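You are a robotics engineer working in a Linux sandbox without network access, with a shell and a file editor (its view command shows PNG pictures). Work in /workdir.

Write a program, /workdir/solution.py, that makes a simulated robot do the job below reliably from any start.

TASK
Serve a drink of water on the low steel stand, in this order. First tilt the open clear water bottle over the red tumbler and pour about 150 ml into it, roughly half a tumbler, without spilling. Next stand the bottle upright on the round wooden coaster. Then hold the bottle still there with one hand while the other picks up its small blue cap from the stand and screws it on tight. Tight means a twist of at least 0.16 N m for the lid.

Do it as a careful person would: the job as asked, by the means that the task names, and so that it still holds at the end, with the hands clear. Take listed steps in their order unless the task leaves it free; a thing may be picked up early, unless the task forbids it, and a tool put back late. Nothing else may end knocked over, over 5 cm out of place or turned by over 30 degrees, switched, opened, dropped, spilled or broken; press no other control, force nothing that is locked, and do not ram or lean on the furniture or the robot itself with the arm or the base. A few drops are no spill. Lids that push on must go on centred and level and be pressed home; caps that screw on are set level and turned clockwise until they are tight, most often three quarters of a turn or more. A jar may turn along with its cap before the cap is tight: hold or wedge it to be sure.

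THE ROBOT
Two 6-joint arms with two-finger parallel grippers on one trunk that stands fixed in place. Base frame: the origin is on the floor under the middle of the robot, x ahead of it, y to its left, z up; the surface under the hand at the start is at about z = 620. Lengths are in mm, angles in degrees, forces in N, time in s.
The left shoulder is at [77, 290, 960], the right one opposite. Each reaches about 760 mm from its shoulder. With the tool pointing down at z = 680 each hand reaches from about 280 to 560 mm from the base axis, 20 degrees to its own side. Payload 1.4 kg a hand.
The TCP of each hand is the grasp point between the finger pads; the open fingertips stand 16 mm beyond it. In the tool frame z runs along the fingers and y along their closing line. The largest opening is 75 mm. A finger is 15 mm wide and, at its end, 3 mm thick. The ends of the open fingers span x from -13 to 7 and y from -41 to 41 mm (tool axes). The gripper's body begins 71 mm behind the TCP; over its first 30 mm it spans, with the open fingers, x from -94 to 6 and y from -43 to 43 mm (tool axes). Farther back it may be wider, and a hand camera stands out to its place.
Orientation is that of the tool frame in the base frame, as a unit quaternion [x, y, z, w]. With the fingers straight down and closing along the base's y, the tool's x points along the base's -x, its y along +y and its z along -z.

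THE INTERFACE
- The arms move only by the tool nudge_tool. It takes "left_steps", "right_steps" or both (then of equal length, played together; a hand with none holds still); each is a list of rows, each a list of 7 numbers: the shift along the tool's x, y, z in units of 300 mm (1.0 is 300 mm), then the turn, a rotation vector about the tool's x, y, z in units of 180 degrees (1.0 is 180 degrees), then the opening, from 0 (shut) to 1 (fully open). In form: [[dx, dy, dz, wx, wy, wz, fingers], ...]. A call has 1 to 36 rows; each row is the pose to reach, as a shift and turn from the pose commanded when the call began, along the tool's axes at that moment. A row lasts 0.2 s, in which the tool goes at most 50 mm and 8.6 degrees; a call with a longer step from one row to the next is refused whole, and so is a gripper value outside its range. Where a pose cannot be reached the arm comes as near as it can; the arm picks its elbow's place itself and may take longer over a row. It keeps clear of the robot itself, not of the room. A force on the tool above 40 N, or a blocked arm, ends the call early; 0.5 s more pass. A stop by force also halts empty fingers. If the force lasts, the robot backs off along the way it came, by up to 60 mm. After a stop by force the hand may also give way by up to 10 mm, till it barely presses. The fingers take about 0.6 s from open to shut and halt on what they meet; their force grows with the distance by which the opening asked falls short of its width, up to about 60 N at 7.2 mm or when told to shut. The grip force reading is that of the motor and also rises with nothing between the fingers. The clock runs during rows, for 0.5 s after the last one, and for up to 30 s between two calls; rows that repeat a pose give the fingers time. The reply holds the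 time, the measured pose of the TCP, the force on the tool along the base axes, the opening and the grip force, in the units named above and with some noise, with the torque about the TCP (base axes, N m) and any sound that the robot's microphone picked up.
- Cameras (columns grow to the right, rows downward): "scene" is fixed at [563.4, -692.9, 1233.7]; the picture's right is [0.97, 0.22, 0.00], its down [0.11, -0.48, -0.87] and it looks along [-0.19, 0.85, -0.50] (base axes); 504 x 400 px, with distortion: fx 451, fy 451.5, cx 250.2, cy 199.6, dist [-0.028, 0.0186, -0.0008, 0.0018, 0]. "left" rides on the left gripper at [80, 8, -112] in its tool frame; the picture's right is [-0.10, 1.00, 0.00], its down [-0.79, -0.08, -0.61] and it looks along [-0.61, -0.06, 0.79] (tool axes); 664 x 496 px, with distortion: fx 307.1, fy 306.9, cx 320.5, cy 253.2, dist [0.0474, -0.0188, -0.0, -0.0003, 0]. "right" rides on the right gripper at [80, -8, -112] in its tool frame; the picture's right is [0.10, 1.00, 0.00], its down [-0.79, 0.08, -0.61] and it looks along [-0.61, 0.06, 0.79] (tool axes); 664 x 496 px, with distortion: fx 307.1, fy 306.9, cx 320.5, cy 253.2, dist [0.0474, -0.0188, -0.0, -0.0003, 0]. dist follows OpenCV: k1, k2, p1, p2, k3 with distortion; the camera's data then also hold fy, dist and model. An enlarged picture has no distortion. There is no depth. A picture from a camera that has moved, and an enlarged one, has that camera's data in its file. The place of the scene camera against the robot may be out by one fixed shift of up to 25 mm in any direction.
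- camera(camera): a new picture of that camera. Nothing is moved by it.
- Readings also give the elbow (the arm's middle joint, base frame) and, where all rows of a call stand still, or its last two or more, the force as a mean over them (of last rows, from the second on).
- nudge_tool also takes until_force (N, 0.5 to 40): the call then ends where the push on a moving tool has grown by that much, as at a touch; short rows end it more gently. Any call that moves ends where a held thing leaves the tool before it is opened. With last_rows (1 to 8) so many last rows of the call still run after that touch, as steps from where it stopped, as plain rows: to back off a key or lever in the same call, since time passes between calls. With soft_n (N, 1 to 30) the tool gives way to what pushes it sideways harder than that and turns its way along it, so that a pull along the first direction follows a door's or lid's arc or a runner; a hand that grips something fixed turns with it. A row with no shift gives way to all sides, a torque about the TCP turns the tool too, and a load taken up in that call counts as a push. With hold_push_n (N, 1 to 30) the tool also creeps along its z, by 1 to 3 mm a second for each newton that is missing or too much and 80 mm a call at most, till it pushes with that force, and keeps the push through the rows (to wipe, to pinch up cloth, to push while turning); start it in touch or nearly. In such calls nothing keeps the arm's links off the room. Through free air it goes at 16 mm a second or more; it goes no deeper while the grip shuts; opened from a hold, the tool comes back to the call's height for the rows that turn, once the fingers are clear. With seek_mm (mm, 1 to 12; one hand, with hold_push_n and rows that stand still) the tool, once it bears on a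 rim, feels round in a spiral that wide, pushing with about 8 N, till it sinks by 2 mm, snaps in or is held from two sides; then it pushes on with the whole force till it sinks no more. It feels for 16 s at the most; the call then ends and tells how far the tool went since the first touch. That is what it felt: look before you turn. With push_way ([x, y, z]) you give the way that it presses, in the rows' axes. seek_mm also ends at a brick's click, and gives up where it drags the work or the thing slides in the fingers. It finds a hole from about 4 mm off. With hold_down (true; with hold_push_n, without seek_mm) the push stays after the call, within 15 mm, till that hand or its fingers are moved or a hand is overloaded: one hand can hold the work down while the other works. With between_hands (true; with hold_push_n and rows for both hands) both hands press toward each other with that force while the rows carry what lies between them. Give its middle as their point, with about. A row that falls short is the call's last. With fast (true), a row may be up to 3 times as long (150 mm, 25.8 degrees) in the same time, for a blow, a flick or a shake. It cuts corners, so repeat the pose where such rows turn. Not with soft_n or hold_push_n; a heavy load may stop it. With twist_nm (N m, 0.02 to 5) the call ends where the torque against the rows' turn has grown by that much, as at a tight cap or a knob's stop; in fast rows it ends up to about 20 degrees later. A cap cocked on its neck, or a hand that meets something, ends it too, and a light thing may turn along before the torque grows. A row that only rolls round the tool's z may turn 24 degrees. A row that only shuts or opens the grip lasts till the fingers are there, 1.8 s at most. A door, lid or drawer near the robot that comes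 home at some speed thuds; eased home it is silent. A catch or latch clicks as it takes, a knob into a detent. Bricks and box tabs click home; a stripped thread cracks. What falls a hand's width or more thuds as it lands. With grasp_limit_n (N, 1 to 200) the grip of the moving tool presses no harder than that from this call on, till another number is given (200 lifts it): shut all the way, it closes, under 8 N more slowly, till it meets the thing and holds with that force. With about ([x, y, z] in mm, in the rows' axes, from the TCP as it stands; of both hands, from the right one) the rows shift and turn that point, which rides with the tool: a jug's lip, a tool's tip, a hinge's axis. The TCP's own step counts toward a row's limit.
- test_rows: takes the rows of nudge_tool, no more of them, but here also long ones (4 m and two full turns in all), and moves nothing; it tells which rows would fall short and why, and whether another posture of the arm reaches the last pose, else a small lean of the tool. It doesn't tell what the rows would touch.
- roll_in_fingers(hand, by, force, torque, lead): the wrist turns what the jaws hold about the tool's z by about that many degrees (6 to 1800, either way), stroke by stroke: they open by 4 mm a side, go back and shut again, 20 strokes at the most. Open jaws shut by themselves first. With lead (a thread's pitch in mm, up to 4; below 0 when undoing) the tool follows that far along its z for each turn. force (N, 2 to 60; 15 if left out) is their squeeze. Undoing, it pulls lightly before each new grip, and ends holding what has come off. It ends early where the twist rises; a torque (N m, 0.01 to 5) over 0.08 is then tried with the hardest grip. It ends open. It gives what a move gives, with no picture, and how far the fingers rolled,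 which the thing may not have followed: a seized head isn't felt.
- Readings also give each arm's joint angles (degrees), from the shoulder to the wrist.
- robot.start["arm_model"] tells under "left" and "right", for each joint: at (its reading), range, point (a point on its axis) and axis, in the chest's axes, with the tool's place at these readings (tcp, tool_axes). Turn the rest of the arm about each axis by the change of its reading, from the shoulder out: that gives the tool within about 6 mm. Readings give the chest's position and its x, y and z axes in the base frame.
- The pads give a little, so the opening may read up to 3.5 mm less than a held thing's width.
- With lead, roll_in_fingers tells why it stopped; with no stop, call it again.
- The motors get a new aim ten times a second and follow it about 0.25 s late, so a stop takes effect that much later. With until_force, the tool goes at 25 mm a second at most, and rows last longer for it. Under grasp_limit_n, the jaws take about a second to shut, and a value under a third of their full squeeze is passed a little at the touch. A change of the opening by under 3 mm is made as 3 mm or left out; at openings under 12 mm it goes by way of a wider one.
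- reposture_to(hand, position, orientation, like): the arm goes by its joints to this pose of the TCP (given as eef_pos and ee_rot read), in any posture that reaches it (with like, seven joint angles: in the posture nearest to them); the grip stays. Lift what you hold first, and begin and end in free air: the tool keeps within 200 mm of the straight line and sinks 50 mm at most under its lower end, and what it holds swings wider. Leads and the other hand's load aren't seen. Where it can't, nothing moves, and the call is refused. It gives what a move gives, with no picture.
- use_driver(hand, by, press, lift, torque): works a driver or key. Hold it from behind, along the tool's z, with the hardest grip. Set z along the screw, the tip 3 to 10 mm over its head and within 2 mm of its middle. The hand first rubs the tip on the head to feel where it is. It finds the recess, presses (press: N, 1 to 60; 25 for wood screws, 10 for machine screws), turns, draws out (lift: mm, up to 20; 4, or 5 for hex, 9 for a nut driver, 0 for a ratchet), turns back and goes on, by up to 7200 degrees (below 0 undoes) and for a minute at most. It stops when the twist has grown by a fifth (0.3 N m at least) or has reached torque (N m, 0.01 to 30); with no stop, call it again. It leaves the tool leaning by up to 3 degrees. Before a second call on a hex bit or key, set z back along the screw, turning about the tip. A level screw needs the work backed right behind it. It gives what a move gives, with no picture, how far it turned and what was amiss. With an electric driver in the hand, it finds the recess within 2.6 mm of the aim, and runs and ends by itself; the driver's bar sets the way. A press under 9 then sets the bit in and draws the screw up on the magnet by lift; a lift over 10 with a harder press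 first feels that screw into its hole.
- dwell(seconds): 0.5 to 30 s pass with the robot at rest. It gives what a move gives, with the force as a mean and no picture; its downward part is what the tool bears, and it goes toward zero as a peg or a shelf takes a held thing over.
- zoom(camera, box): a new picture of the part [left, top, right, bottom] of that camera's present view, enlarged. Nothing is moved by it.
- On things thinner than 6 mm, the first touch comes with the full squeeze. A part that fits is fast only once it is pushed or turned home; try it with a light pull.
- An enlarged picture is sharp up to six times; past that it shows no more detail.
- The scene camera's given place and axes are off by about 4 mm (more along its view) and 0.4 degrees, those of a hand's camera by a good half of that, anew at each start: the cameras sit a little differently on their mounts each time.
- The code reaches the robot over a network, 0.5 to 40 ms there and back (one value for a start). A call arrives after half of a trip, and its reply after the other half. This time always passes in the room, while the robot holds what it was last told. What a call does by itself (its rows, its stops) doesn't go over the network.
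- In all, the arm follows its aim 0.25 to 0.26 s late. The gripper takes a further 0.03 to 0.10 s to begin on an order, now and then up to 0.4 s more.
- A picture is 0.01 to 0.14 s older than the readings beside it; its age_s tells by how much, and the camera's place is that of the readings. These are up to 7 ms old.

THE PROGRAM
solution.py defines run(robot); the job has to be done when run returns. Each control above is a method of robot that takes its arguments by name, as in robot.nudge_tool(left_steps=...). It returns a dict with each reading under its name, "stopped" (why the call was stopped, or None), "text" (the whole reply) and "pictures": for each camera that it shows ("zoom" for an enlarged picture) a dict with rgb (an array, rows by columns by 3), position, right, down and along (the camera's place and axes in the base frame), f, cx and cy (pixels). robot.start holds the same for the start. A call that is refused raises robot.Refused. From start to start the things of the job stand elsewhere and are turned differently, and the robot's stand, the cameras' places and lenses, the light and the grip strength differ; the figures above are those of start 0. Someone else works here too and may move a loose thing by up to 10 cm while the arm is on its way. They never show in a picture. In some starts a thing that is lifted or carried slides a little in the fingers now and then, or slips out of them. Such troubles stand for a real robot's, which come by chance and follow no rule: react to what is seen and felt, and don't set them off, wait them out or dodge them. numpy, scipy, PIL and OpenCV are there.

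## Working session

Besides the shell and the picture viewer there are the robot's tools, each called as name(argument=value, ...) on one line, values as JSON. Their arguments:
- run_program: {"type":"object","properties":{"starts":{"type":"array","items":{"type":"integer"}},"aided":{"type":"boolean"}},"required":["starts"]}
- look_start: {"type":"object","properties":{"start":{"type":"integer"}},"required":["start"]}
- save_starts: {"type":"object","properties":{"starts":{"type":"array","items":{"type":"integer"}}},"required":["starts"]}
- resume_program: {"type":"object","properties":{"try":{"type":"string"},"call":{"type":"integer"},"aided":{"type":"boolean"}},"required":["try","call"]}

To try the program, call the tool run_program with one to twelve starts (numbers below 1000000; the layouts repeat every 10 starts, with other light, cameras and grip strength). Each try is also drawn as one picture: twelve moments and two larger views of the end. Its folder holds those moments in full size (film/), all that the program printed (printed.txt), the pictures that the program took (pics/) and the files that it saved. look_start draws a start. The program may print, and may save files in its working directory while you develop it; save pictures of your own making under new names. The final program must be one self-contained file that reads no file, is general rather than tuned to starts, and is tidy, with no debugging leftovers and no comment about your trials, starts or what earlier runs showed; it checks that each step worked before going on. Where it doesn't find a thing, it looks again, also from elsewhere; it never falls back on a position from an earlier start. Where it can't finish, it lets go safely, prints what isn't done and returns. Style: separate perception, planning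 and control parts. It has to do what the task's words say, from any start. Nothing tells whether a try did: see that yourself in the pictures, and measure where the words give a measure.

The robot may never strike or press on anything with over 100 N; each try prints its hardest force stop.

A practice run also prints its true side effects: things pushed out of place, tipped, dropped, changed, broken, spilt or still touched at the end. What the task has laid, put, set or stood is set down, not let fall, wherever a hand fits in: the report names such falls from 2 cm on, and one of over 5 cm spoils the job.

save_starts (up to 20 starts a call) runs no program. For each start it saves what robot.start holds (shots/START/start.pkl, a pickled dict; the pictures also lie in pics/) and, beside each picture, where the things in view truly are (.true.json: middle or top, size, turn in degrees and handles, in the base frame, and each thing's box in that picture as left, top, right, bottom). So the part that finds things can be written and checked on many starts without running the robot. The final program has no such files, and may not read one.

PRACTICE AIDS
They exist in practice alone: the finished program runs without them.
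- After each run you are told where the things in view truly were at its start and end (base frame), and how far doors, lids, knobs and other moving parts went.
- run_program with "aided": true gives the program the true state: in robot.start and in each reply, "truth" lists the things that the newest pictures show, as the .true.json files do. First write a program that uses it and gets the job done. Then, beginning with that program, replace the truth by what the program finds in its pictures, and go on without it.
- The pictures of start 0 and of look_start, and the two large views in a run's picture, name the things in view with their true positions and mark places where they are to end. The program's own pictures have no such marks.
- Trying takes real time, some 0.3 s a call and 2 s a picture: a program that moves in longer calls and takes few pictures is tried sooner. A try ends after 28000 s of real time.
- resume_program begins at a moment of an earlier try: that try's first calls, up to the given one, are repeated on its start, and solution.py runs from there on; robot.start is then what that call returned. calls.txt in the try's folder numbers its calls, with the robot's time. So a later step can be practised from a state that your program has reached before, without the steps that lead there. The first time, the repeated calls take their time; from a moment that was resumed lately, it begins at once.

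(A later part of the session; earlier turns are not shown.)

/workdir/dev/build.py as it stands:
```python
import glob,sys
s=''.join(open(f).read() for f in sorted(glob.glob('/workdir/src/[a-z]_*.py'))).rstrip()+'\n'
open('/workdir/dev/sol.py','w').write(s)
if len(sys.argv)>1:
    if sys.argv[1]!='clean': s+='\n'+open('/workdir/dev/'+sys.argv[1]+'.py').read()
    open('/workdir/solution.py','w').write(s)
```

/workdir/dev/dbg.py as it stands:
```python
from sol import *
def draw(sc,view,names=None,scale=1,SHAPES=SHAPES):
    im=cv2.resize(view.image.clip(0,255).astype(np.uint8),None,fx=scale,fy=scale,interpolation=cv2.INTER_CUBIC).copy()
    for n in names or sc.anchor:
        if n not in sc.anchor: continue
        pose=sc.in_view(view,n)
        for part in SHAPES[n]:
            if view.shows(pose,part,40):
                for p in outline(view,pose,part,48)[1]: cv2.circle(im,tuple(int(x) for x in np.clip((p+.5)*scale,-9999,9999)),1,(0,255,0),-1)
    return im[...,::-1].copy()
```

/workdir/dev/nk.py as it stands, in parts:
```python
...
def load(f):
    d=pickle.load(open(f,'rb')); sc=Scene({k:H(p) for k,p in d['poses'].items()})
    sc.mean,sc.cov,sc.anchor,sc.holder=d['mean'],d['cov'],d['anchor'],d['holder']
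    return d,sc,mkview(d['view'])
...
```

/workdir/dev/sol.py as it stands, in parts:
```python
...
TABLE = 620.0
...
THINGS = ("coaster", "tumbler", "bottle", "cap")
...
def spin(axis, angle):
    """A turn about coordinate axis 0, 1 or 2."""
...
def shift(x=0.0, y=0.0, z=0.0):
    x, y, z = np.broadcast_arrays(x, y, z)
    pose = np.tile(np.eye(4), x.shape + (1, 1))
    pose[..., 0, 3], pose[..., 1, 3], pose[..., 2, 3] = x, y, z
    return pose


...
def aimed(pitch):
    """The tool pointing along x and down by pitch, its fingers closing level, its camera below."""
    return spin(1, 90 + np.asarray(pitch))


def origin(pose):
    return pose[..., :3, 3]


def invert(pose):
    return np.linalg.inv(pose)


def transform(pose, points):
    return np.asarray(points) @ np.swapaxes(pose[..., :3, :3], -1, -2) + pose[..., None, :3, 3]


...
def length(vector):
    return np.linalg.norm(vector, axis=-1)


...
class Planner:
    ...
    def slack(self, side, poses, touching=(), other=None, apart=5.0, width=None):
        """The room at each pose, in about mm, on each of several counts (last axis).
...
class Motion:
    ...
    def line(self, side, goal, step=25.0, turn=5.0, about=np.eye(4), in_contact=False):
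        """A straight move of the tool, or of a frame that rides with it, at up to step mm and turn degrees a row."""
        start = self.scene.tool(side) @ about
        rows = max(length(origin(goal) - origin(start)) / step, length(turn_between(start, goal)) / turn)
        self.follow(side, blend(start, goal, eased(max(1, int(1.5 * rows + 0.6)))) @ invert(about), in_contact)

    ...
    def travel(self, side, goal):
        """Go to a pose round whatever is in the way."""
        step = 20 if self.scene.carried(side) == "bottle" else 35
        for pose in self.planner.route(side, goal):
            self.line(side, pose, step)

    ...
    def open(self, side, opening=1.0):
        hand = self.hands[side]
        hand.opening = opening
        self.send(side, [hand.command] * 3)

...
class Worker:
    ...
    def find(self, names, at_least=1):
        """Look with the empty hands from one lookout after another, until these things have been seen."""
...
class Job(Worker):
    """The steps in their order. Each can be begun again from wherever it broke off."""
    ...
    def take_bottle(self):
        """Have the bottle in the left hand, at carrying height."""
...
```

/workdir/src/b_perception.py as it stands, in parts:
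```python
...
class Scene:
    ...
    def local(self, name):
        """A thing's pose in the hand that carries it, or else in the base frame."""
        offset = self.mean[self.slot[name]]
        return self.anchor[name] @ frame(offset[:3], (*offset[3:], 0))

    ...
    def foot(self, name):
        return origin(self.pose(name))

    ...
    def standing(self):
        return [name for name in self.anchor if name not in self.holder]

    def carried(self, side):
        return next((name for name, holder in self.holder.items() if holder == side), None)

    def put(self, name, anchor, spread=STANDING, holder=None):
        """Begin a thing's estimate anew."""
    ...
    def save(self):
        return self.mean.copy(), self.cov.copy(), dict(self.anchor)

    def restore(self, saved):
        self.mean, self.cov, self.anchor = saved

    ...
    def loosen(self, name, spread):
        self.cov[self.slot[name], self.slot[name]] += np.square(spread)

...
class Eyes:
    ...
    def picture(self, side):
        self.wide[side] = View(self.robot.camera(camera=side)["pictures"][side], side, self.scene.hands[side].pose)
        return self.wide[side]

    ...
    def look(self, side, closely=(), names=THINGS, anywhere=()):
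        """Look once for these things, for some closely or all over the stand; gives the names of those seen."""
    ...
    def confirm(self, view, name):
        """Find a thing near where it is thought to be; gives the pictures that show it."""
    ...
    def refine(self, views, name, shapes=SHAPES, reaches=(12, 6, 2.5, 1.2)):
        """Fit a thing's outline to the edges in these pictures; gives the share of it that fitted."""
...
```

```bash
cd /workdir && cut -c1-200 runs/033_start12/log.txt | grep -v "at neck" | head -110
```

```text
    3   look#3 r coa[-3 -3  0] tum[-5  2  0] cap[1 0 0] miss:bot [ 0.2  0.3  0.1  0.4  1.  -0.1]
    7   look#6 l coa[ 3 -3  0] tum[ 5 -2  0] bot[ 3 -3  1] cap[ 5 -6  0] miss: [-0.7  0.8 -0.4 -0.8 -0.4  1. ]
    9 plan grasp the bottle [20] 
   11   look#11 l tum[ 3  1 -1] bot[ 1 -1  1] miss:coa,cap [-0.5 -0.5  0.2 -0.9  0.2  0.1]
   13   look#15 l tum[ 1  3 -1] bot[ 1 -1  1] miss:coa,cap [-0.1 -0.8  0.5 -1.2  0.4  0.3]
   15   look#19 l tum[-1  3  0] bot[ 2 -2  0] miss:coa,cap [ 0.8 -0.5  0.5 -1.2  1.   0.8]
   20 shut left 60.20
   20   look#24 l bot[ 4 -4  0]0/1 miss: [ 0.8 -0.5  0.4 -1.2  1.   0.8]
   23   look#28 l bot[ 5 -2  3]1/0 miss: [ 0.8 -0.5  0.4 -1.2  1.   0.8]
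   25 STOP nudge_tool stopped in row 5 (left hand): the held thing left the tool; the commanded pose is now the measured one | time_s: 24.6 left_eef_pos: [622.7, 303.6, 819.1] left_ee_rot: [-0.002, 0.
   25 TROUBLE the left arm was stopped: stopped in row 5 (left hand): the held thing left the tool; the commanded pose is now the measured one
   31 plan grasp the bottle [20] 
   33   look#38 l tum[-1  2  0] bot[45 -7  0] miss:coa,cap [-1.1  1.8 -1.4 -0.6  0.1  0.4]
   37   look#44 l tum[-1  0  0] bot[34 -7  0] miss:coa,cap [ 2.6  1.8 -0.1 -0.3  0.8  0.7]
   39   look#49 l tum[-3  0  0] bot[27 -6  0] miss:coa,cap [ 6.   2.3  2.9 -0.6  0.9  0.9]
   42 shut left 57.70
   42   look#52 l bot[ 9 -1  6]1/5 miss: [ 5.8  2.2  2.8 -0.6  0.9  0.9]
   45   look#56 l bot[10 -1  8]7/2 miss: [ 5.3  2.   2.6 -0.6  0.9  0.9]
   47   look#58 l bot[9 2 7]5/3 miss: [ 5.1  2.   2.5 -0.6  0.9  0.9]
   47 plan pour [224] tum11
   47 plan watch the tumbler [112] 
   50   look#61 r coa[0 0 0] tum[-1  3  0] miss:bot,cap [-1.1 -5.4  0.3  0.1  1.7  0.7]
   52   look#63 l tum[-1  4  0] bot[ 7 -2  1]2/3 miss: [ 4.6  2.8 -1.6 -1.   1.3  0.5]
   52   look#65 r tum[ 0  4 -1] miss:bot [-0.5 -5.   0.8 -0.   1.8  0.7]
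   58   look#67 l bot[ 6 -2 -1]47/46 miss:tum [ 3.5  2.  -1.2 -1.   1.3  0.5]
   58   look#71 r tum[ 0  4 -1] miss:bot [-0.5 -5.1  1.3 -0.   1.9  0.7]
   60   look#73 l bot[ 5 -2 -2]56/56 miss:tum [ 3.3  1.9 -1.1 -1.   1.3  0.5]
   60   look#75 r tum[ 0  4 -1] miss:bot [-0.4 -5.1  1.5 -0.1  1.9  0.7]
   76 pour 72.06 True 53.69 53.69
   76   look#81 l tum[-1  5 -1] bot[ 4 -1 -3]72/72 miss: [ 1.9  1.1 -1.2  0.1  1.2  1.1]
   76   look#83 r tum[ 0  4 -1] miss:bot [-0.3 -5.   1.8 -0.1  2.1  0.8]
   85 pour 76.47 True 53.69 53.69
   85   look#87 l tum[-1  4 -1] bot[ 2  0 -3]76/76 miss: [ 1.6  0.7 -1.   0.1  1.   1.1]
   85   look#89 r tum[ 0  3 -1] miss:bot [-0.1 -5.   1.9 -0.2  2.1  0.8]
   93 pour 79.04 True 91.99 91.99
   93   look#93 l bot[ 2 -1 -3]79/79 miss:tum [ 1.6  0.7 -0.9  0.1  1.1  1.1]
   93   look#95 r tum[-1  3 -1] miss:bot [-0.1 -5.   2.1 -0.3  2.2  0.9]
  100 pour 80.88 True 128.05 128.05
  100   look#99 l bot[ 3 -1 -3]81/81 miss:tum [ 1.6  0.7 -0.9  0.1  1.1  1.1]
  100   look#101 r tum[ 0  3 -1] miss:bot [-0.1 -5.   2.1 -0.3  2.2  0.9]
  107 pour 81.71 True 145.09 145.09
  112   look#108 l tum[-2  5 -1] bot[ 3  2 -1]70/70 miss: [ 0.2  0.4 -1.1  0.5  1.1  1.4]
  112   look#110 r tum[ 1  3 -1] miss:bot [ 0.  -4.8  2.1 -0.3  2.2  0.9]
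  120 plan set the bottle down [12 0] 
  120 plan watch the coaster [73] 
  123   look#114 r coa[-1  2  0] tum[ 0  1 -1] bot[ 5  6 -2]2/2 miss:cap [-1.  -7.6 -3.   1.6  1.1  0.5]
  126   look#116 l bot[ 1  1 -2]4/1 miss:coa [ 1.6  4.  -3.2  3.1 -2.2  0.2]
  126   look#120 r coa[-2  2  0] bot[ 4  3 -2]4/4 miss: [-2.1 -8.2 -3.3  1.6  1.   0.4]
  130   look#124 l bot[ 4  1 -2]5/0 miss:coa [ 4.4  5.  -3.2  5.9 -0.6 -2.5]
  130   look#128 r coa[-5 -1  0] bot[12  8 -1]5/2 miss: [ -5.2 -10.9  -3.5   1.4   1.    0.2]
  137   look#137 r coa[-5 -1  0] bot[10  7  0] miss: [ -6.4 -11.9  -2.5   1.3   1.    0.4]
  137 stood [2.1 2.3 4.1]
  137   look#138 l bot[11  7  0] miss: [10.4  9.5 -0.9  7.7 -0.   2.2]
  143 shut left 59.10
  146 plan pick up the cap [25 2] 
  149   look#149 r coa[-3 -3  0] tum[-6 -1 -1] bot[-3  0  0] cap[-3 -2  0] miss: [-6.4 -5.8  0.9  0.7  1.1  0.5]
  151   look#152 r coa[-3 -5  0] tum[-6 -1 -1] bot[-4 -2  0] cap[-3  1  0] miss: [-5.5 -7.1 -0.1  0.8  1.3  0.6]
  159 shut right 30.50
  161 plan screw the cap on [31] arm17
  166   look#164 r bot[-4  0  0] miss: [-4.4 -7.2 -7.7  1.   1.4  0.5]
  186 neck [ 0.8 -0.3 -5. ] 0.98
  192 stroke [0.07 0.11 0.05 0.13 0.08] [-1.9  0.2 -1.5]
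  192 neck [-2.2  0.  -5.9] 0.74
  198 regrip [-0.4 -0.  -5.8] [ 3.2 -1.4  0.1]
  200 regrip [-0.1 -0.1 -5.8] [-0.  -0.2 -2. ]
  202 regrip [-0.2  0.  -5.8] [0.5 1.3 1.2]
  204 shut right 30.80
  210 stroke [0.09 0.09 0.08 0.11 0.05] [-2.2  0.7 -1.3]
  210 neck [-3.9  0.3 -6.3] 0.43
  217 regrip [ 0.5  0.4 -6.5] [-1.3 -3.3  0.1]
  219 regrip [ 0.7  0.5 -6.5] [ 1.3 -0.6 -0.1]
  221 shut right 30.80
  227 stroke [0.10 0.11 0.16 0.11 0.13] [-0.9 -0.9 -1.7]
  227 neck [-3.2  0.9 -7. ] 0.76
  234 regrip [ 3.1  0.7 -7.3] [-0.  -3.9 -2.7]
  235 regrip [ 2.8  1.1 -7.2] [-0.8  1.2  2.9]
  236 regrip [ 1.3  0.9 -7.4] [-1.2  2.4  0.4]
  238 regrip [ 1.2  1.  -7.4] [-0.1  1.1  1. ]
  240 shut right 30.50
  246 stroke [0.09 0.11 0.10 0.12 0.13] [-0.6 -0.9 -1.3]
  246 neck [-3.5  1.5 -7.5] 0.57
  249 pull [-2.3 -3.7  1.9]
  256 regrip [ 4.6  0.6 -8.1] [ 0.6 -3.  -2.8]
  258 regrip [ 3.3  0.9 -8.2] [-2.2 -0.3 -0.6]
  259 regrip [ 4.4  1.3 -8.1] [-0.8  1.8  0.7]
  261 regrip [ 3.3  1.3 -8.1] [-1.6 -0.6 -4.4]
  263 shut right 30.50
  269 stroke [0.13 0.11 0.08 0.09 0.12] [-0.6  1.1 -1.5]
  269 neck [-0.3  2.1 -8.1] 1.16
  272 pull [-1.5 -2.9  1.2]
  279 regrip [ 5.5  1.1 -8.8] [ 0.9 -2.3 -0.3]
  280 regrip [ 5.4  1.5 -8.6] [-0.7  0.3  0.2]
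  282 shut right 30.50
  286 tight [0.29 0.34 0.54]
  286 neck [ 0.7  2.2 -8.9] 0.82
  288 pull [-0.9 -1.4  1.3]
  295 regrip [ 3.5  1.4 -9.2] [ 3.3 -1.4 -1.5]
  297 regrip [ 3.8  1.2 -9.3] [ 0.1 -1.1 -0.2]
  299 shut right 30.50
  300 tight [0.60]
  300 neck [ 2.5  1.4 -9.3] 0.41
  321 END
```

```bash
cd /workdir && cut -c1-200 runs/033_start16/log.txt | grep -v "at neck" | head -130
```

```text
    3   look#3 r coa[ 4 -6  0] tum[ 7 -6 -1] bot[ 5 -6  1] cap[ 709 -176  626] miss: [-0.4  0.1  3.4  2.  -3.7 -1.1]
    9   look#7 l coa[ 1 -3  0] tum[ 3  0 -1] bot[3 0 1] cap[ 707 -172  626] miss: [ 1.5 -2.  -7.8 -2.2  3.3 -2.2]
   11 plan grasp the bottle [18] 
   14   look#12 l tum[ 2 -3 -1] bot[-6  2  1] cap[ 1 -4  0] miss:coa [  5.5   0.6 -13.   -2.4   3.4  -2.8]
   16   look#17 l tum[ 0 -1 -1] bot[-7  3  1] miss:coa,cap [  6.6  -1.4 -13.   -2.7   3.8  -1.7]
   18   look#21 l bot[-8  3  1] miss:coa,tum,cap [  7.   -1.4 -12.7  -2.7   4.   -1.8]
   22 shut left 60.10
   22   look#25 l bot[-8  2  0]0/1 miss: [  6.6  -1.3 -12.1  -2.7   4.   -1.8]
   24   look#29 l bot[-6  1  6]1/1 miss: [  6.5  -1.3 -11.9  -2.7   4.   -1.8]
   26   look#31 l bot[-7  0  6]1/0 miss: [  6.3  -1.3 -11.4  -2.7   4.   -1.8]
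   26 plan pour [224] tum12
   26 plan watch the tumbler [114] 
   29   look#34 r coa[-1 -3  0] tum[-1 -1 -1] bot[-5 -1  2]1/1 cap[-2 -1  0] miss: [-4.4  1.1  5.   1.7 -2.3 -3.1]
   31   look#36 l tum[-1 -2 -1] bot[-7 -2  1]1/1 miss: [  6.5  -1.  -15.7  -3.2   4.4  -1.8]
   31   look#40 r tum[-2 -2 -1] bot[-7 -3  0]1/0 miss: [-4.1  1.2  5.3  1.6 -2.1 -3.1]
   36   look#42 l tum[-1 -1 -1] bot[-7 -4  0]47/48 miss: [  3.3  -2.1 -11.1  -2.2   4.8  -1.1]
   36   look#46 r tum[-2 -3 -1] bot[-6 -3  0]47/48 miss: [-3.6  1.1  5.3  1.5 -2.1 -3.2]
   38   look#48 l tum[-3 -2 -1] bot[-6 -5 -2]55/55 miss: [  3.7  -1.3 -11.8  -1.6   3.6  -0.3]
   38   look#52 r tum[-3 -3 -1] bot[-6 -5  0]55/56 miss: [-3.6  1.1  5.4  1.5 -2.  -3.2]
   55 pour 72.06 True 66.79 66.79
   55   look#58 l tum[-3 -4 -1] bot[-6 -4 -1]71/71 miss: [ 3.7 -0.1 -9.6 -0.5  3.8 -0.5]
   55   look#62 r tum[-3 -3 -1] bot[-5 -3  0]71/72 miss: [-3.6  0.6  5.4  1.4 -2.  -3.3]
   64 pour 76.47 True None 101.79
   64   look#66 l tum[-4 -4 -1] bot[-6 -3  0]76/75 miss: [ 4.3  1.5 -8.   0.1  3.4 -0.1]
   64   look#70 r tum[-3 -3 -1] bot[-6 -2 -1]76/76 miss: [-3.4  0.2  5.7  1.4 -1.9 -3.4]
   72 pour 79.04 True 84.11 84.11
   72   look#74 l tum[-6 -5 -1] bot[-6  0 -1]79/79 miss: [ 4.5  3.1 -7.8  0.4  3.5 -0.4]
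   72   look#78 r tum[-4 -3 -1] bot[-6  0 -2]79/79 miss: [-3.1 -0.3  6.   1.3 -1.8 -3.6]
   79 pour 80.88 True 128.75 128.75
   79   look#82 l bot[-6  0 -2]81/81 miss:tum [ 4.2  3.5 -8.4  0.3  3.4 -0.5]
   79   look#86 r tum[-4 -3 -1] bot[-6  0 -3]81/81 miss: [-3.1 -0.4  6.   1.2 -1.8 -3.5]
   86 pour 81.69 True 140.79 140.79
   86   look#90 l bot[-6  0 -4]82/81 miss:tum [ 4.3  3.8 -9.3  0.3  3.3 -0.6]
   86   look#94 r tum[-4 -3 -1] bot[-6  0 -4]82/81 miss: [-3.2 -0.5  6.   1.2 -1.9 -3.5]
   93 pour 82.06 True 174.49 174.49
   98   look#101 l tum[-3 -1 -1] bot[-5  1 -2]72/71 miss: [ 3.9  2.3 -9.9  0.7  3.2 -0.4]
   98   look#105 r tum[-4 -2 -1] bot[-5  1 -2]72/71 miss: [-3.   0.   6.1  1.1 -1.8 -3.5]
  106 plan set the bottle down [11 0] 
  106 plan watch the coaster [109] 
  108   look#109 r coa[-2 -3  0] tum[-3 -1  0] cap[ 0 -1  0] miss:bot [-2.1 -1.3  7.9  1.4 -1.6 -3.4]
  114   look#112 l bot[-13   7  11]2/0 miss:coa [ 2.   1.  -4.7  0.7  2.8 -0.1]
  114   look#116 r coa[-4 -2  0] bot[-7  4  2]2/1 miss: [-4.9 -0.4  8.3  1.6 -1.6 -3.2]
  116   look#119 l bot[-4  7  4]2/0 miss:coa [  7.2  -1.6 -13.1  -0.2   2.1  -1.5]
  116   look#123 r coa[-4  1  0] bot[-4 -1  2]2/2 miss: [-4.5  2.1  8.5  1.6 -1.6 -3.2]
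  123   look#132 r coa[-5 -1  0] bot[-5 -2  0] miss: [-4.4  2.6  7.   1.5 -1.8 -3.3]
  123 stood [-0.1  0.8  5. ]
  123   look#133 l bot[-5  0  0] miss: [  6.7  -9.4 -14.2   1.    2.6  -2.4]
  128 shut left 60.10
  132 plan pick up the cap [21 4] jt14
  135   look#144 r cap[-2  1  0] miss:coa,tum,bot [-6.1  4.6 11.1  0.2 -2.8 -2.7]
  138   look#148 r cap[0 2 0] miss:coa,tum,bot [-8.1  3.2 11.9 -0.3 -3.  -1.9]
  142 TROUBLE a pose is out of the right arm's reach
  144 plan pick up the cap [21 5] top3,jt13
  145   look#156 r  miss:coa,tum,bot,cap [-7.2  2.8 10.5 -0.3 -3.  -1.9]
  149   look#158 r coa[-4  0  0] bot[-3 -1  0] cap[-1  2  0] miss:tum [-7.  -1.   1.9  1.4 -3.7 -1.4]
  149 plan pick up the cap [21 4] jt1
  153   look#161 r cap[ 0 -3  0] miss:coa,tum,bot [-6.9  3.8  8.9  0.8 -4.1 -0.8]
  157   look#166 r cap[ 1 -1  0] miss:coa,tum,bot [-8.2  1.9 11.1  0.2 -3.8 -0.7]
  159 TROUBLE a pose is out of the right arm's reach
  160 plan pick up the cap [21 5] top2,jt8
  162   look#172 r  miss:coa,tum,bot,cap [-7.   1.6  9.4  0.2 -3.8 -0.7]
  165   look#174 r coa[-2  0  0] bot[ 1 -2  0] cap[-1 -1  0] miss:tum [-8.  -1.2 -0.9  1.1 -2.9 -0.5]
  165 plan pick up the cap [21 4] jt4
  169   look#177 r cap[ 0 -4  0] miss:coa,tum,bot [-6.4  2.1  9.6  0.7 -3.7 -0.1]
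  173   look#182 r cap[ 1 -3  0] miss:coa,tum,bot [-7.6  1.  12.3  0.4 -3.6 -0.2]
  186 plan pick up the cap [21 5] top2,jt10
  187   look#193 r  miss:coa,tum,bot,cap [-6.5  0.9 10.5  0.4 -3.6 -0.2]
  191   look#195 r coa[-1 -1  0] tum[ 2  1 -1] bot[ 1 -2  0] cap[-1 -1  0] miss: [-5.6 -0.6  2.6  1.4 -2.6 -0.9]
  191 plan pick up the cap [21 4] jt7
  194   look#198 r cap[ 0 -4  0] miss:coa,tum,bot [-5.5  2.4 10.4  0.9 -3.5 -0.5]
  199   look#203 r cap[ 1 -3  0] miss:coa,tum,bot [-6.   1.  12.   0.6 -2.9 -0.5]
  202 TROUBLE the right arm did not follow
  206   look#211 l tum[ 2  2 -1] bot[ 0 -2  0] cap[-2 -1  0] miss:coa [  9.6  -6.9 -14.8  -0.7   4.   -3.1]
  207   look#215 l bot[-1  0  0] cap[-2 -1  0] miss:coa,tum [ 10.3  -8.6 -14.3  -0.6   3.4  -3.1]
  210   look#220 l bot[-4  1  0] miss:coa,tum,cap [ 13.2  -8.4 -12.   -0.6   2.8  -3.4]
  212   look#224 l bot[-3  2  0] miss: [ 11.6  -9.5 -13.2  -0.8   2.6  -3.5]
  216 shut left 59.40
  220 plan pick up the cap [21 4] jt0
  221   look#235 r cap[-1  0  0] miss:coa,tum,bot [-9.   1.8  8.9  0.7 -2.6 -0.3]
  225   look#240 r cap[0 0 0] miss:coa,tum,bot [-9.1  1.6 13.   0.7 -2.8 -0.2]
  229 TROUBLE a pose is out of the right arm's reach
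  230 plan pick up the cap [21 5] top2,jt11
  231   look#247 r  miss:coa,tum,bot,cap [-7.8  1.4 11.1  0.7 -2.8 -0.2]
  235   look#249 r coa[-2  2  0] bot[0 0 0] cap[-1  0  0] miss:tum [-6.3  0.5  4.   1.4 -3.9 -0.6]
  235 plan pick up the cap [21 4] jt1
  239   look#252 r cap[ 0 -3  0] miss:coa,tum,bot [-6.2  3.7  9.   0.9 -4.  -0.1]
  241   look#255 r cap[ 1 -2  0] miss:coa,tum,bot [-7.3  2.1 12.1  0.6 -3.8 -0.2]
  255 plan pick up the cap [21 5] top2,jt9
  256   look#266 r  miss:coa,tum,bot,cap [-6.3  1.8 10.4  0.6 -3.8 -0.2]
  260   look#268 r coa[-1  2  0] tum[ 4  1 -1] bot[ 0 -1  0] cap[0 1 0] miss: [-5.2  0.2  4.2  1.3 -4.2 -0.6]
  260 plan pick up the cap [21 5] top2,jt15
  264   look#271 r cap[ 1 -2  0] miss:coa,tum,bot [-5.3  3.5  9.4  0.8 -4.1 -0.1]
  267   look#275 r cap[ 2 -1  0] miss:coa,tum,bot [-5.3  1.2 12.6  0.4 -3.5 -0.6]
  274 shut right 30.40
  279   look#286 l tum[ 2  2 -1] bot[ 0 -1  0] cap[0 0 0]1/1 miss:coa [  8.8  -5.7 -14.9  -1.    4.1  -3.2]
  281   look#290 l bot[-1  1  0] cap[-1  0  0]1/1 miss:coa,tum [ 10.4  -6.3 -13.9  -1.2   3.5  -3.3]
  284   look#296 l bot[-3  2  0] cap[-1  0 -1]1/1 miss:coa,tum [ 12.6  -7.  -13.   -1.7   3.   -3.7]
  287   look#300 l bot[-2  2  0] miss: [ 12.1  -6.7 -13.6  -1.8   2.9  -3.8]
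  291 shut left 59.10
  293 plan screw the cap on [32] arm15
  300   look#311 r bot[-1  2 -1] miss: [-3.6  2.5  3.5  1.2 -3.  -1.7]
  319 neck [ 2.5  0.1 -5. ] 0.69
  325 stroke [0.09 0.08 0.12 0.07 0.14] [-0.1 -1.8 -7.7]
  325 neck [-2.   0.1 -5.6] 0.41
  331 regrip [ 4.6  0.4 -5.4] [-0.1 -1.8  7.4]
  333 regrip [ 4.2  0.2 -5.4] [0.7 0.1 2.2]
  335 regrip [ 4.4 -0.1 -5.4] [-2.1 -0.3 -1.3]
  336 regrip [ 5.8 -0.3 -5.3] [-1.6 -0.4 -3.7]
  339 shut right 30.70
  344 stroke [0.11 0.06 0.12 0.17 0.06] [-1.  -3.  -8.8]
  344 neck [ 2.   0.8 -5.9] 0.37
  351 regrip [ 2.1  0.4 -6.1] [-0.3  0.2  7.9]
  352 regrip [ 2.2  0.5 -6.2] [-2.2  0.3 -3.2]
  353 regrip [ 2.3  0.4 -6.2] [-0.2  0.   0.9]
  356 shut right 30.70
  361 stroke [0.06 0.08 0.13 0.11 0.13] [-1.1 -1.3 -8.9]
  361 neck [-2.   0.4 -6.7] 0.10
  368 regrip [ 1.4  0.7 -6.6] [-0.4  0.   8.9]
  369 regrip [ 3.4  0.5 -6.6] [ 0.5 -0.9  0.8]
  371 shut right 30.40
  377 stroke [0.08 0.10 0.08 0.08 0.08] [-3.1 -0.1 -8.7]
  377 neck [-3.1  0.3 -7.2] 0.65
  383 regrip [ 2.4  0.8 -7.3] [ 0.9 -1.5  7. ]
  385 regrip [ 2.1  1.  -7.2] [-1.   1.  -2.5]
  386 regrip [ 4.1  0.9 -7.1] [1.7 0.2 3.3]
  388 regrip [ 4.5  0.6 -7.1] [-1.4  0.1 -2. ]
  391 shut right 30.40
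  396 stroke [0.06 0.12 0.14 0.15 0.16] [-1.7 -1.7 -8.8]
  396 neck [-2.5  1.  -7.6] 0.33
  403 regrip [ 2.9  1.2 -7.7] [-1.3  0.9  5.9]
```

```bash
cd /workdir && wc -l dev/cal*.py dev/exp.py dev/ctl.py dev/nk.py && cat dev/nk.py && cat dev/cal2.py dev/cal3.py | head -120; ls runs | head -80
```

```text
   13 dev/cal1.py
   19 dev/cal2.py
   35 dev/cal3.py
   39 dev/exp.py
   85 dev/ctl.py
   23 dev/nk.py
  214 total
import sys,pickle,glob; sys.path.insert(0,'/workdir/dev')
from sol import *
from dbg import draw
np.set_printoptions(precision=1,suppress=True,linewidth=200)
def mkview(d):
    v=View(dict(rgb=d['rgb'],f=d['focal'][0],fy=d['focal'][1],cx=d['centre'][0]+.5,cy=d['centre'][1]+.5,dist=d['distortion'],right=[1,0,0],down=[0,1,0],along=[0,0,1],position=[0,0,0]),d['side'],np.eye(4)); v.mount=d['mount']; return v
class H:
    def __init__(s,p): s.pose=p; s.joints=np.zeros(6)
def load(f):
    d=pickle.load(open(f,'rb')); sc=Scene({k:H(p) for k,p in d['poses'].items()})
    sc.mean,sc.cov,sc.anchor,sc.holder=d['mean'],d['cov'],d['anchor'],d['holder']
    return d,sc,mkview(d['view'])
def sheet(ims,out,cols=5,w=332):
    h=int(w*ims[0].shape[0]/ims[0].shape[1]); rows=-(-len(ims)//cols); M=np.zeros((h*rows,w*cols,3),np.uint8)
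    for i,im in enumerate(ims): M[i//cols*h:(i//cols+1)*h,i%cols*w:(i%cols+1)*w]=cv2.resize(im,(w,h),interpolation=cv2.INTER_AREA)
    cv2.imwrite(out,M)
def label(im,t,y=30): cv2.putText(im,t,(5,y),0,0.9,(0,255,255),2); return im
if __name__=='__main__':
    ims=[]
    for f in sys.argv[1:]:
        d,sc,v=load(f); ok=Eyes(None,sc).fit_neck(v)
        ims.append(label(draw(sc,v,['cap','bottle']),f[9:].replace('neck_','')[:-4]+' %d'%ok))
    sheet(ims,'/tmp/m1.png',4,415)
from vis import *; from util import *; import pickle,glob,vis
np.set_printoptions(precision=1,suppress=True,linewidth=200)
NM={'water bottle':'bottle','tumbler':'tumbler','coaster':'coaster','lid':'cap'}
ALL=[]
for d in sorted(glob.glob('/workdir/runs/009_*')):
    T,log=pickle.load(open(d+'/data.pkl','rb'))
    for k,e in enumerate(log):
        B=[Body(NM[n],[*c[:2],620],sig=(.3,.3,.1,.001,.001)) for n,c in T.items()]
        s=Sight([View(p) for p in e['pics']],e['p'],sig=(10,10,10,.06,.06,.06)); v=s.views[0]
        for win in (45,20):
            ms=[match(s,v,b,win) for b in B]; marks=[m for sc,mm in ms if sc>0.25 for m in mm]
            if not marks: break
            x=s.x.copy(); solve([s],lambda:mark_res(marks)/10); solve([s],lambda:mark_res(marks))
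        if len(marks)<2: continue
        M,C=fit([s],B,(6,3,1.5)); r=residual(M)
        print(d[-7:],k,e['hand'],np.array([m[0] for m in ms])*100,'t',s.x[:3],'r',np.degrees(s.x[3:]),'rms %.1f'%np.median(abs(r)),'sd',np.degrees(np.sqrt(np.diag(C))[3:6]).round(2).tolist())
        for v in s.views: v.maps={}; v.img=None
        ALL.append((d,k,s.x.copy()))
pickle.dump(ALL,open('cal2.pkl','wb'))
from vis import *; from util import *; from sheet import *; import pickle,glob,vis,sys
np.set_printoptions(precision=2,suppress=True,linewidth=200)
NM={'water bottle':'bottle','tumbler':'tumbler','coaster':'coaster','lid':'cap'}
ALL=pickle.load(open('cal2.pkl','rb'))
keys=[(n,j,k,w) for n in SHAPES for j,p in enumerate(SHAPES[n]) for k in ((0,-1) if len(p[2])>1 else (0,)) for w in 'rz']
for rnd in range(int(sys.argv[1])):
    Hs=np.zeros((len(keys),)*2); gs=np.zeros(len(keys)); ims=[]; meds=[]
    for i,(d,k,x) in enumerate(ALL):
        T,log=pickle.load(open(d+'/data.pkl','rb')); e=log[k]
        B=[Body(NM[n],[*c[:2],620],sig=(.3,.3,.1,.001,.001)) for n,c in T.items()]
        s=Sight([View(p) for p in e['pics']],e['p'],sig=(10,10,10,.06,.06,.06)); s.x=x
        M,C=fit([s],B,(4,2,1.5)); r=residual(M); cols=[]; meds.append(np.median(abs(r)))
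        for o in [s]+B:
            for a in range(len(o.x)):
                h=1e-3*min(o.sig[a],1); o.x[a]+=h; cols.append((residual(M)-r)/h); o.x[a]-=h
        A=np.array(cols).T; G=[]
        for n,j,kk,w in keys:
            M2=[]
            for (s_,v,b,jj,P,hit,N,sg) in M:
                if b.name==n and jj==j:
                    rings=SHAPES[n][j][2]; t=(P[:,2]-rings[0][1])/(rings[-1][1]-rings[0][1]) if len(rings)>1 else 0*P[:,2]; t=t if kk else 1-t
                    P=P+0.01*t[:,None]*(unit(P*[1,1,0]) if w=='r' else np.array([0,0,1.]))
                M2.append((s_,v,b,jj,P,hit,N,sg))
            G.append((residual(M2)-r)/0.01)
        G=np.array(G).T; w=0.3/(1+r**2); sig=np.concatenate([o.sig for o in [s]+B]); Hi=np.linalg.inv(A.T@(A*w[:,None])+np.diag(1/sig**2)); X=G.T@(A*w[:,None])
        Hs+=G.T@(G*w[:,None])-X@Hi@X.T; gs+=G.T@(w*r)
        if i in(4,6,9,24): ims+=[draw(s,v,B,M) for v in s.views[1:]]
    prior=np.array([1e6 if (n,w,kk) in[('coaster','z',0),('cap','z',0)] else 1 for n,j,kk,w in keys])
    dg=-np.linalg.solve(Hs+np.diag(prior),gs)
    for (n,j,kk,w),dv in zip(keys,dg):
        rings=SHAPES[n][j][2]
        for a in ([kk] if not(n=='cap' and kk) else [1,2]):
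            rr=list(rings[a]); rr['rz'.index(w)]=round(float(rr['rz'.index(w)]+dv),2); rings[a]=tuple(rr)
    print(np.mean(meds),{n:[p[2] for p in SHAPES[n]] for n in SHAPES})
print(np.array(meds)); sheet(ims[:12],4,500)
002_start0
003_start0
004_start0
005_start0
006_start0
007_start0
008_start0
009_start1
009_start10
009_start2
009_start3
009_start5
009_start7
009_start8
009_start9
010_start10
011_start10
011_start3
012_start10
013_start10
014_start10
015_start10
016_start10
017_start10
018_start10
019_start10
020_start10
021_start10
022_start10
023_start10
024_start10
025_start10
026_start10
027_start10
028_start10
029_start10
030_start10
031_start0
031_start1
031_start2
031_start3
031_start4
031_start5
031_start6
031_start7
031_start8
031_start9
032_start1
032_start12
032_start14
032_start16
032_start19
032_start20
032_start3
032_start5
032_start7
032_start8
033_start12
033_start14
033_start16
033_start19
033_start20
033_start3
033_start5
033_start7
033_start8
```

```bash
cd /workdir && python3 - <<'E'
import pickle,glob
d=pickle.load(open('runs/033_start3/neck_149.pkl','rb'))
for k,v in d['truth'].items(): print(k,v)
E
head -5 runs/033_start3/calls.txt | cut -c1-300; ls runs/033_start3/pics | head; python3 -c "
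import pickle
s=pickle.load(open('/workdir/shots/0/start.pkl','rb'))
print(s.keys()); print(s['arm_model']['left'])"
```

```text
bottle {'name': 'water bottle', 'centre': [421.0, -64.0, 731.0], 'size': [64.0, 64.0, 213.0], 'yaw': 130.0, 'tilt': 0, 'foot_top_z': [625.0, 838.0]}
tumbler {'name': 'tumbler', 'centre': [703.0, 42.0, 678.0], 'size': [70.0, 72.0, 115.0], 'yaw': 167.0, 'tilt': 0, 'foot_top_z': [620.0, 735.0]}
coaster {'name': 'coaster', 'centre': [421.0, -66.0, 622.0], 'size': [96.0, 96.0, 5.0], 'yaw': -86.0, 'tilt': 0, 'foot_top_z': [620.0, 625.0]}
cap {'name': 'lid', 'centre': [432.0, -75.0, 874.0], 'size': [32.0, 32.0, 13.0], 'yaw': 102.0, 'tilt': 6, 'foot_top_z': [865.0, 882.0]}
1 3.2 s nudge_tool
2 3.2 s camera
3 3.9 s zoom
4 7.1 s nudge_tool
5 7.1 s camera
000_left.json
000_left.png
000_right.json
000_right.png
000_scene.json
000_scene.png
002_right.json
002_right.png
003_zoom.json
003_zoom.png
dict_keys(['stopped', 'text', 'time_s', 'left_eef_pos', 'left_ee_rot', 'left_ft_force', 'left_torque', 'left_grip_width', 'left_gripper_force', 'left_joint angles', 'left_elbow', 'right_eef_pos', 'right_ee_rot', 'right_ft_force', 'right_torque', 'right_grip_width', 'right_gripper_force', 'right_joint angles', 'right_elbow', 'chest position', 'chest axes', 'pictures', 'arm_model'])
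{'at': [29.2, 12.75, 0.0, 87.87, 79.26, 89.53, 29.25], 'range': [[-148.0, 173.0], [-88.0, 118.0], [0.0, 0.0], [2.0, 175.0], [-88.0, 88.0], [2.0, 178.0], [-118.0, 118.0]], 'point': [[60.0, 300.0, -40.9], [77.4, 290.2, 0.0], [77.4, 290.2, 0.0], [128.3, 261.8, 257.5], [348.2, 138.9, 271.3], [382.8, 119.6, 197.4], [348.2, 138.6, 162.0]], 'axis': [[0.0, 0.0, -1.0], [0.4879, 0.8729, 0.0], [0.0, 0.0, 0.0], [0.4879, 0.8729, 0.0], [0.4879, 0.8729, 0.0], [0.8729, -0.4879, 0.0021], [0.0021, 0.0082, 1.0]], 'slides': [False, False, False, False, False, False, False], 'tcp': [304.0, 137.4, 31.1], 'tool_axes': [[-1.0, -0.0008, 0.0021], [-0.0008, 1.0, -0.0082], [-0.0021, -0.0082, -1.0]]}
```

```bash
cd /workdir && cat > dev/ident.py <<'E'

# ---- identification experiment ----
import pickle,traceback
_NM={'water bottle':'bottle','tumbler':'tumbler','coaster':'coaster','lid':'cap'}
def run(robot):
    T={}; DATA=[]; last={}
    class Spy:
        start=robot.start; Refused=robot.Refused
        def __getattr__(s,k):
            def g(**kw):
                r=getattr(robot,k)(**kw); T.update({_NM[t['name']]:t for t in r.get('truth',[]) if t['name'] in _NM}); last['r']=r; return r
            return g
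    job=Job(Spy()); sc,mo,ey,pl=job.scene,job.motion,job.eyes,job.planner
    job.find(THINGS,at_least=2)
    rng=np.random.default_rng(0)
    def measure(side):
        names=sc.standing(); sl=sc.slot[side]
        view=ey.picture(side)
        for rnd in range(2):
            sc.cov[sl,:]=0; sc.cov[:,sl]=0; sc.loosen(side,[12,12,12,4,4,4]); seen=[]
            for n in names:
                if n in T: sc.put(n,shift(*T[n]['centre'][:2],TABLE),(.4,.4,.2,.05,.05))
            for n in names:
                if n in T:
                    b=sc.save(); v=ey.confirm(view,n)
                    if v and ey.refine(v,n)>0.45: seen.append(n)
                    else: sc.restore(b)
        h=job.hands[side]
        if sc.carried(side): ey.look(side,names=['bottle'])
        DATA.append(dict(side=side,joints=h.joints.copy(),command=h.command.copy(),err=sc.mean[sl].copy(),cov=sc.cov[np.ix_(sl,sl)].copy(),seen=seen,
            held=sc.local('bottle') if sc.carried(side) else None,truth=dict(T),mount=view.mount,prev=last.get('q')))
        pickle.dump(DATA,open('data.pkl','wb'))
    def tour(side,count):
        s=job.hands[side].arm.sign; done=0
        for _ in range(20000):
            if done>=count: break
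            mid=np.mean([sc.foot(n) for n in sc.standing()],0)+(0,0,30)+rng.normal(0,25,3)
            if sc.carried(side):
                b=shift(rng.uniform(330,680),rng.uniform(-50,330),rng.uniform(760,900))@spin(2,rng.uniform(-130,60))
                p=b@invert(sc.local('bottle')); a=rng.uniform(0,360); p=shift(*origin(p))@spin(2,a)@spin(1,rng.uniform(0,52))@spin(2,-a)@shift(*-origin(p))@p
                cam=invert(p@ey.wide[side].mount); ok=0
                for n in sc.standing():
                    c=transform(cam,[sc.foot(n)])[0]; bb=transform(invert(p@sc.local('bottle')),np.linspace(origin(invert(cam)),sc.foot(n),60))
                    ok+=c[2]>100 and abs(c[0]/c[2])<0.95 and abs(c[1]/c[2])<0.72 and not np.any((length(bb[:,:2])<40)&(bb[:,2]>-10)&(bb[:,2]<215))
                if ok<2: continue
            else:
                p=shift(*mid)@spin(2,-s*rng.uniform(-50,125))@spin(1,rng.uniform(15,85))@shift(x=-rng.uniform(280,480))@spin(0,rng.uniform(-70,70))@aimed(37)@shift(x=-80,z=112)
            if pl.slack(side,p[None]).min()<15: continue
            try:
                route=pl.route(side,p)
                for q in route:
                    last['q']=job.hands[side].joints.copy(); mo.line(side,q,35)
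                measure(side); done+=1
            except Trouble as t: print(t)
    try:
        mo.travel('left',shift(330,330,1000)@spin(2,10)@aimed(70))
        tour('right',45)
        mo.travel('right',shift(330,-350,1000)@spin(2,-10)@aimed(70))
        tour('left',35)
        job.find(['bottle']); job.take_bottle()
        tour('left',40)
    except Exception: print(traceback.format_exc())
    print(len(DATA))
E
python3 dev/build.py ident
```

```text
(no output)
```

run_program(starts=[5,14,3,8], aided=true)

```text
start 5: the program ran to its end; ended at 50 s after 23 calls; force stops 0; side effects: none; picture: runs/034_start5/film.png
truly, at the start (base frame, mm): water bottle middle [489.0, 311.0, 726.0], turned -123.0 degrees; tumbler middle [747.0, 146.0, 678.0], turned 66.0 degrees; coaster middle [490.0, 110.0, 622.0], turned -76.0 degrees
truly, at the end (base frame, mm): water bottle middle [489.0, 311.0, 726.0], turned -123.0 degrees; tumbler middle [747.0, 146.0, 678.0], turned 66.0 degrees; coaster middle [490.0, 110.0, 622.0], turned -76.0 degrees; lid middle [600.0, -4.0, 626.0], turned 0.0 degrees
Traceback (most recent call last):
  File "solution.py", line 1637, in run
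    tour('right',45)
    ~~~~^^^^^^^^^^^^
  File "solution.py", line 1632, in tour
    last['q']=job.hands[side].joints.copy(); mo.line(side,q,35)
                                             ~~~~~~~^^^^^^^^^^^
  File "solution.py", line 1099, in line
    self.follow(side, blend(start, goal, eased(max(1, int(1.5 * rows + 0.6)))) @ invert(about), in_contact)
    ~~~~~~~~~~~^^^^^^^^^^^^^^^^^^^^^^^^^^^^^^^^^^^^^^^^^^^^^^^^^^^^^^^^^^^^^^^^^^^^^^^^^^^^^^^^^^^^^^^^^^^^
  File "solution.py", line 1082, in follow
    self.resynchronise(side)
    ~~~~~~~~~~~~~~~~~~^^^^^^
  File "solution.py", line 1091, in resynchronise
    self.call(self.robot.reposture_to, hand=side, position=origin(pose).tolist(),
    ~~~~~~~~~^^^^^^^^^^^^^^^^^^^^^^^^^^^^^^^^^^^^^^^^^^^^^^^^^^^^^^^^^^^^^^^^^^^^
  File "solution.py", line 1046, in call
    reply = control(**arguments)
  File "solution.py", line 1591, in g
    r=getattr(robot,k)(**kw); T.update({_NM[t['name']]:t for t in r.get('truth',[]) if t['name'] in _NM}); last['r']=r; return r
Refused: it found no way there; nothing moved

5

start 14: the program ran to its end; ended at 589 s after 336 calls; force stops 0; side effects: water bottle tipped; spilled 423 ml or g; coaster was pushed out of place; tumbler was pushed out of place; something was spilt; picture: runs/034_start14/film.png
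truly, at the start (base frame, mm): water bottle middle [623.0, 301.0, 726.0], turned -1.0 degrees; tumbler middle [610.0, 56.0, 678.0], turned 94.0 degrees; coaster middle [531.0, -70.0, 622.0], turned 23.0 degrees
truly, at the end (base frame, mm): water bottle middle [447.0, 105.0, 652.0], turned -93.0 degrees; tumbler middle [460.0, -96.0, 678.0], turned 138.0 degrees; coaster middle [386.0, -57.0, 622.0], turned 6.0 degrees; lid middle [600.0, -175.0, 626.0], turned 6.0 degrees
the right arm did not follow
the left arm did not follow
the left arm was stopped: stopped in row 7 (left hand): the held thing left the tool; the commanded pose is now the measured one
120

start 3: the program ran to its end; ended at 359 s after 154 calls; force stops 0; side effects: none; picture: runs/034_start3/film.png
truly, at the start (base frame, mm): water bottle middle [516.0, 154.0, 726.0], turned 179.0 degrees; tumbler middle [701.0, 43.0, 678.0], turned 167.0 degrees; coaster middle [422.0, -67.0, 622.0], turned -86.0 degrees; lid middle [609.0, -120.0, 626.0], turned 0.0 degrees
truly, at the end (base frame, mm): water bottle middle [516.0, 154.0, 726.0], turned 179.0 degrees; tumbler middle [701.0, 43.0, 678.0], turned 167.0 degrees; coaster middle [422.0, -67.0, 622.0], turned -86.0 degrees; lid middle [609.0, -120.0, 626.0], turned 0.0 degrees
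the right arm did not follow
the right arm did not follow
Traceback (most recent call last):
  File "solution.py", line 1639, in run
    tour('left',35)
    ~~~~^^^^^^^^^^^
  File "solution.py", line 1632, in tour
    last['q']=job.hands[side].joints.copy(); mo.line(side,q,35)
                                             ~~~~~~~^^^^^^^^^^^
  File "solution.py", line 1099, in line
    self.follow(side, blend(start, goal, eased(max(1, int(1.5 * rows + 0.6)))) @ invert(about), in_contact)
    ~~~~~~~~~~~^^^^^^^^^^^^^^^^^^^^^^^^^^^^^^^^^^^^^^^^^^^^^^^^^^^^^^^^^^^^^^^^^^^^^^^^^^^^^^^^^^^^^^^^^^^^
  File "solution.py", line 1082, in follow
    self.resynchronise(side)
    ~~~~~~~~~~~~~~~~~~^^^^^^
  File "solution.py", line 1091, in resynchronise
    self.call(self.robot.reposture_to, hand=side, position=origin(pose).tolist(),
    ~~~~~~~~~^^^^^^^^^^^^^^^^^^^^^^^^^^^^^^^^^^^^^^^^^^^^^^^^^^^^^^^^^^^^^^^^^^^^
  File "solution.py", line 1046, in call
    reply = control(**arguments)
  File "solution.py", line 1591, in g
    r=getattr(robot,k)(**kw); T.update({_NM[t['name']]:t for t in r.get('truth',[]) if t['name'] in _NM}); last['r']=r; return r
Refused: it found no way there; nothing moved

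62

start 8: the program ran to its end; ended at 339 s after 155 calls; force stops 0; side effects: none; picture: runs/034_start8/film.png
truly, at the start (base frame, mm): water bottle middle [393.0, 237.0, 726.0], turned -14.0 degrees; tumbler middle [430.0, 133.0, 678.0], turned -18.0 degrees; coaster middle [383.0, -23.0, 622.0], turned 170.0 degrees; lid middle [443.0, -170.0, 626.0], turned 0.0 degrees
truly, at the end (base frame, mm): water bottle middle [393.0, 237.0, 726.0], turned -14.0 degrees; tumbler middle [430.0, 133.0, 678.0], turned -18.0 degrees; coaster middle [383.0, -23.0, 622.0], turned 170.0 degrees; lid middle [443.0, -170.0, 626.0], turned 0.0 degrees
the right arm did not follow
the left arm did not follow
the left arm did not follow
Traceback (most recent call last):
  File "solution.py", line 1639, in run
    tour('left',35)
    ~~~~^^^^^^^^^^^
  File "solution.py", line 1632, in tour
    last['q']=job.hands[side].joints.copy(); mo.line(side,q,35)
                                             ~~~~~~~^^^^^^^^^^^
  File "solution.py", line 1099, in line
    self.follow(side, blend(start, goal, eased(max(1, int(1.5 * rows + 0.6)))) @ invert(about), in_contact)
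    ~~~~~~~~~~~^^^^^^^^^^^^^^^^^^^^^^^^^^^^^^^^^^^^^^^^^^^^^^^^^^^^^^^^^^^^^^^^^^^^^^^^^^^^^^^^^^^^^^^^^^^^
  File "solution.py", line 1082, in follow
    self.resynchronise(side)
    ~~~~~~~~~~~~~~~~~~^^^^^^
  File "solution.py", line 1091, in resynchronise
    self.call(self.robot.reposture_to, hand=side, position=origin(pose).tolist(),
    ~~~~~~~~~^^^^^^^^^^^^^^^^^^^^^^^^^^^^^^^^^^^^^^^^^^^^^^^^^^^^^^^^^^^^^^^^^^^^
  File "solution.py", line 1046, in call
    reply = control(**arguments)
  File "solution.py", line 1591, in g
    r=getattr(robot,k)(**kw); T.update({_NM[t['name']]:t for t in r.get('truth',[]) if t['name'] in _NM}); last['r']=r; return r
Refused: it found no way there; nothing moved

62
```

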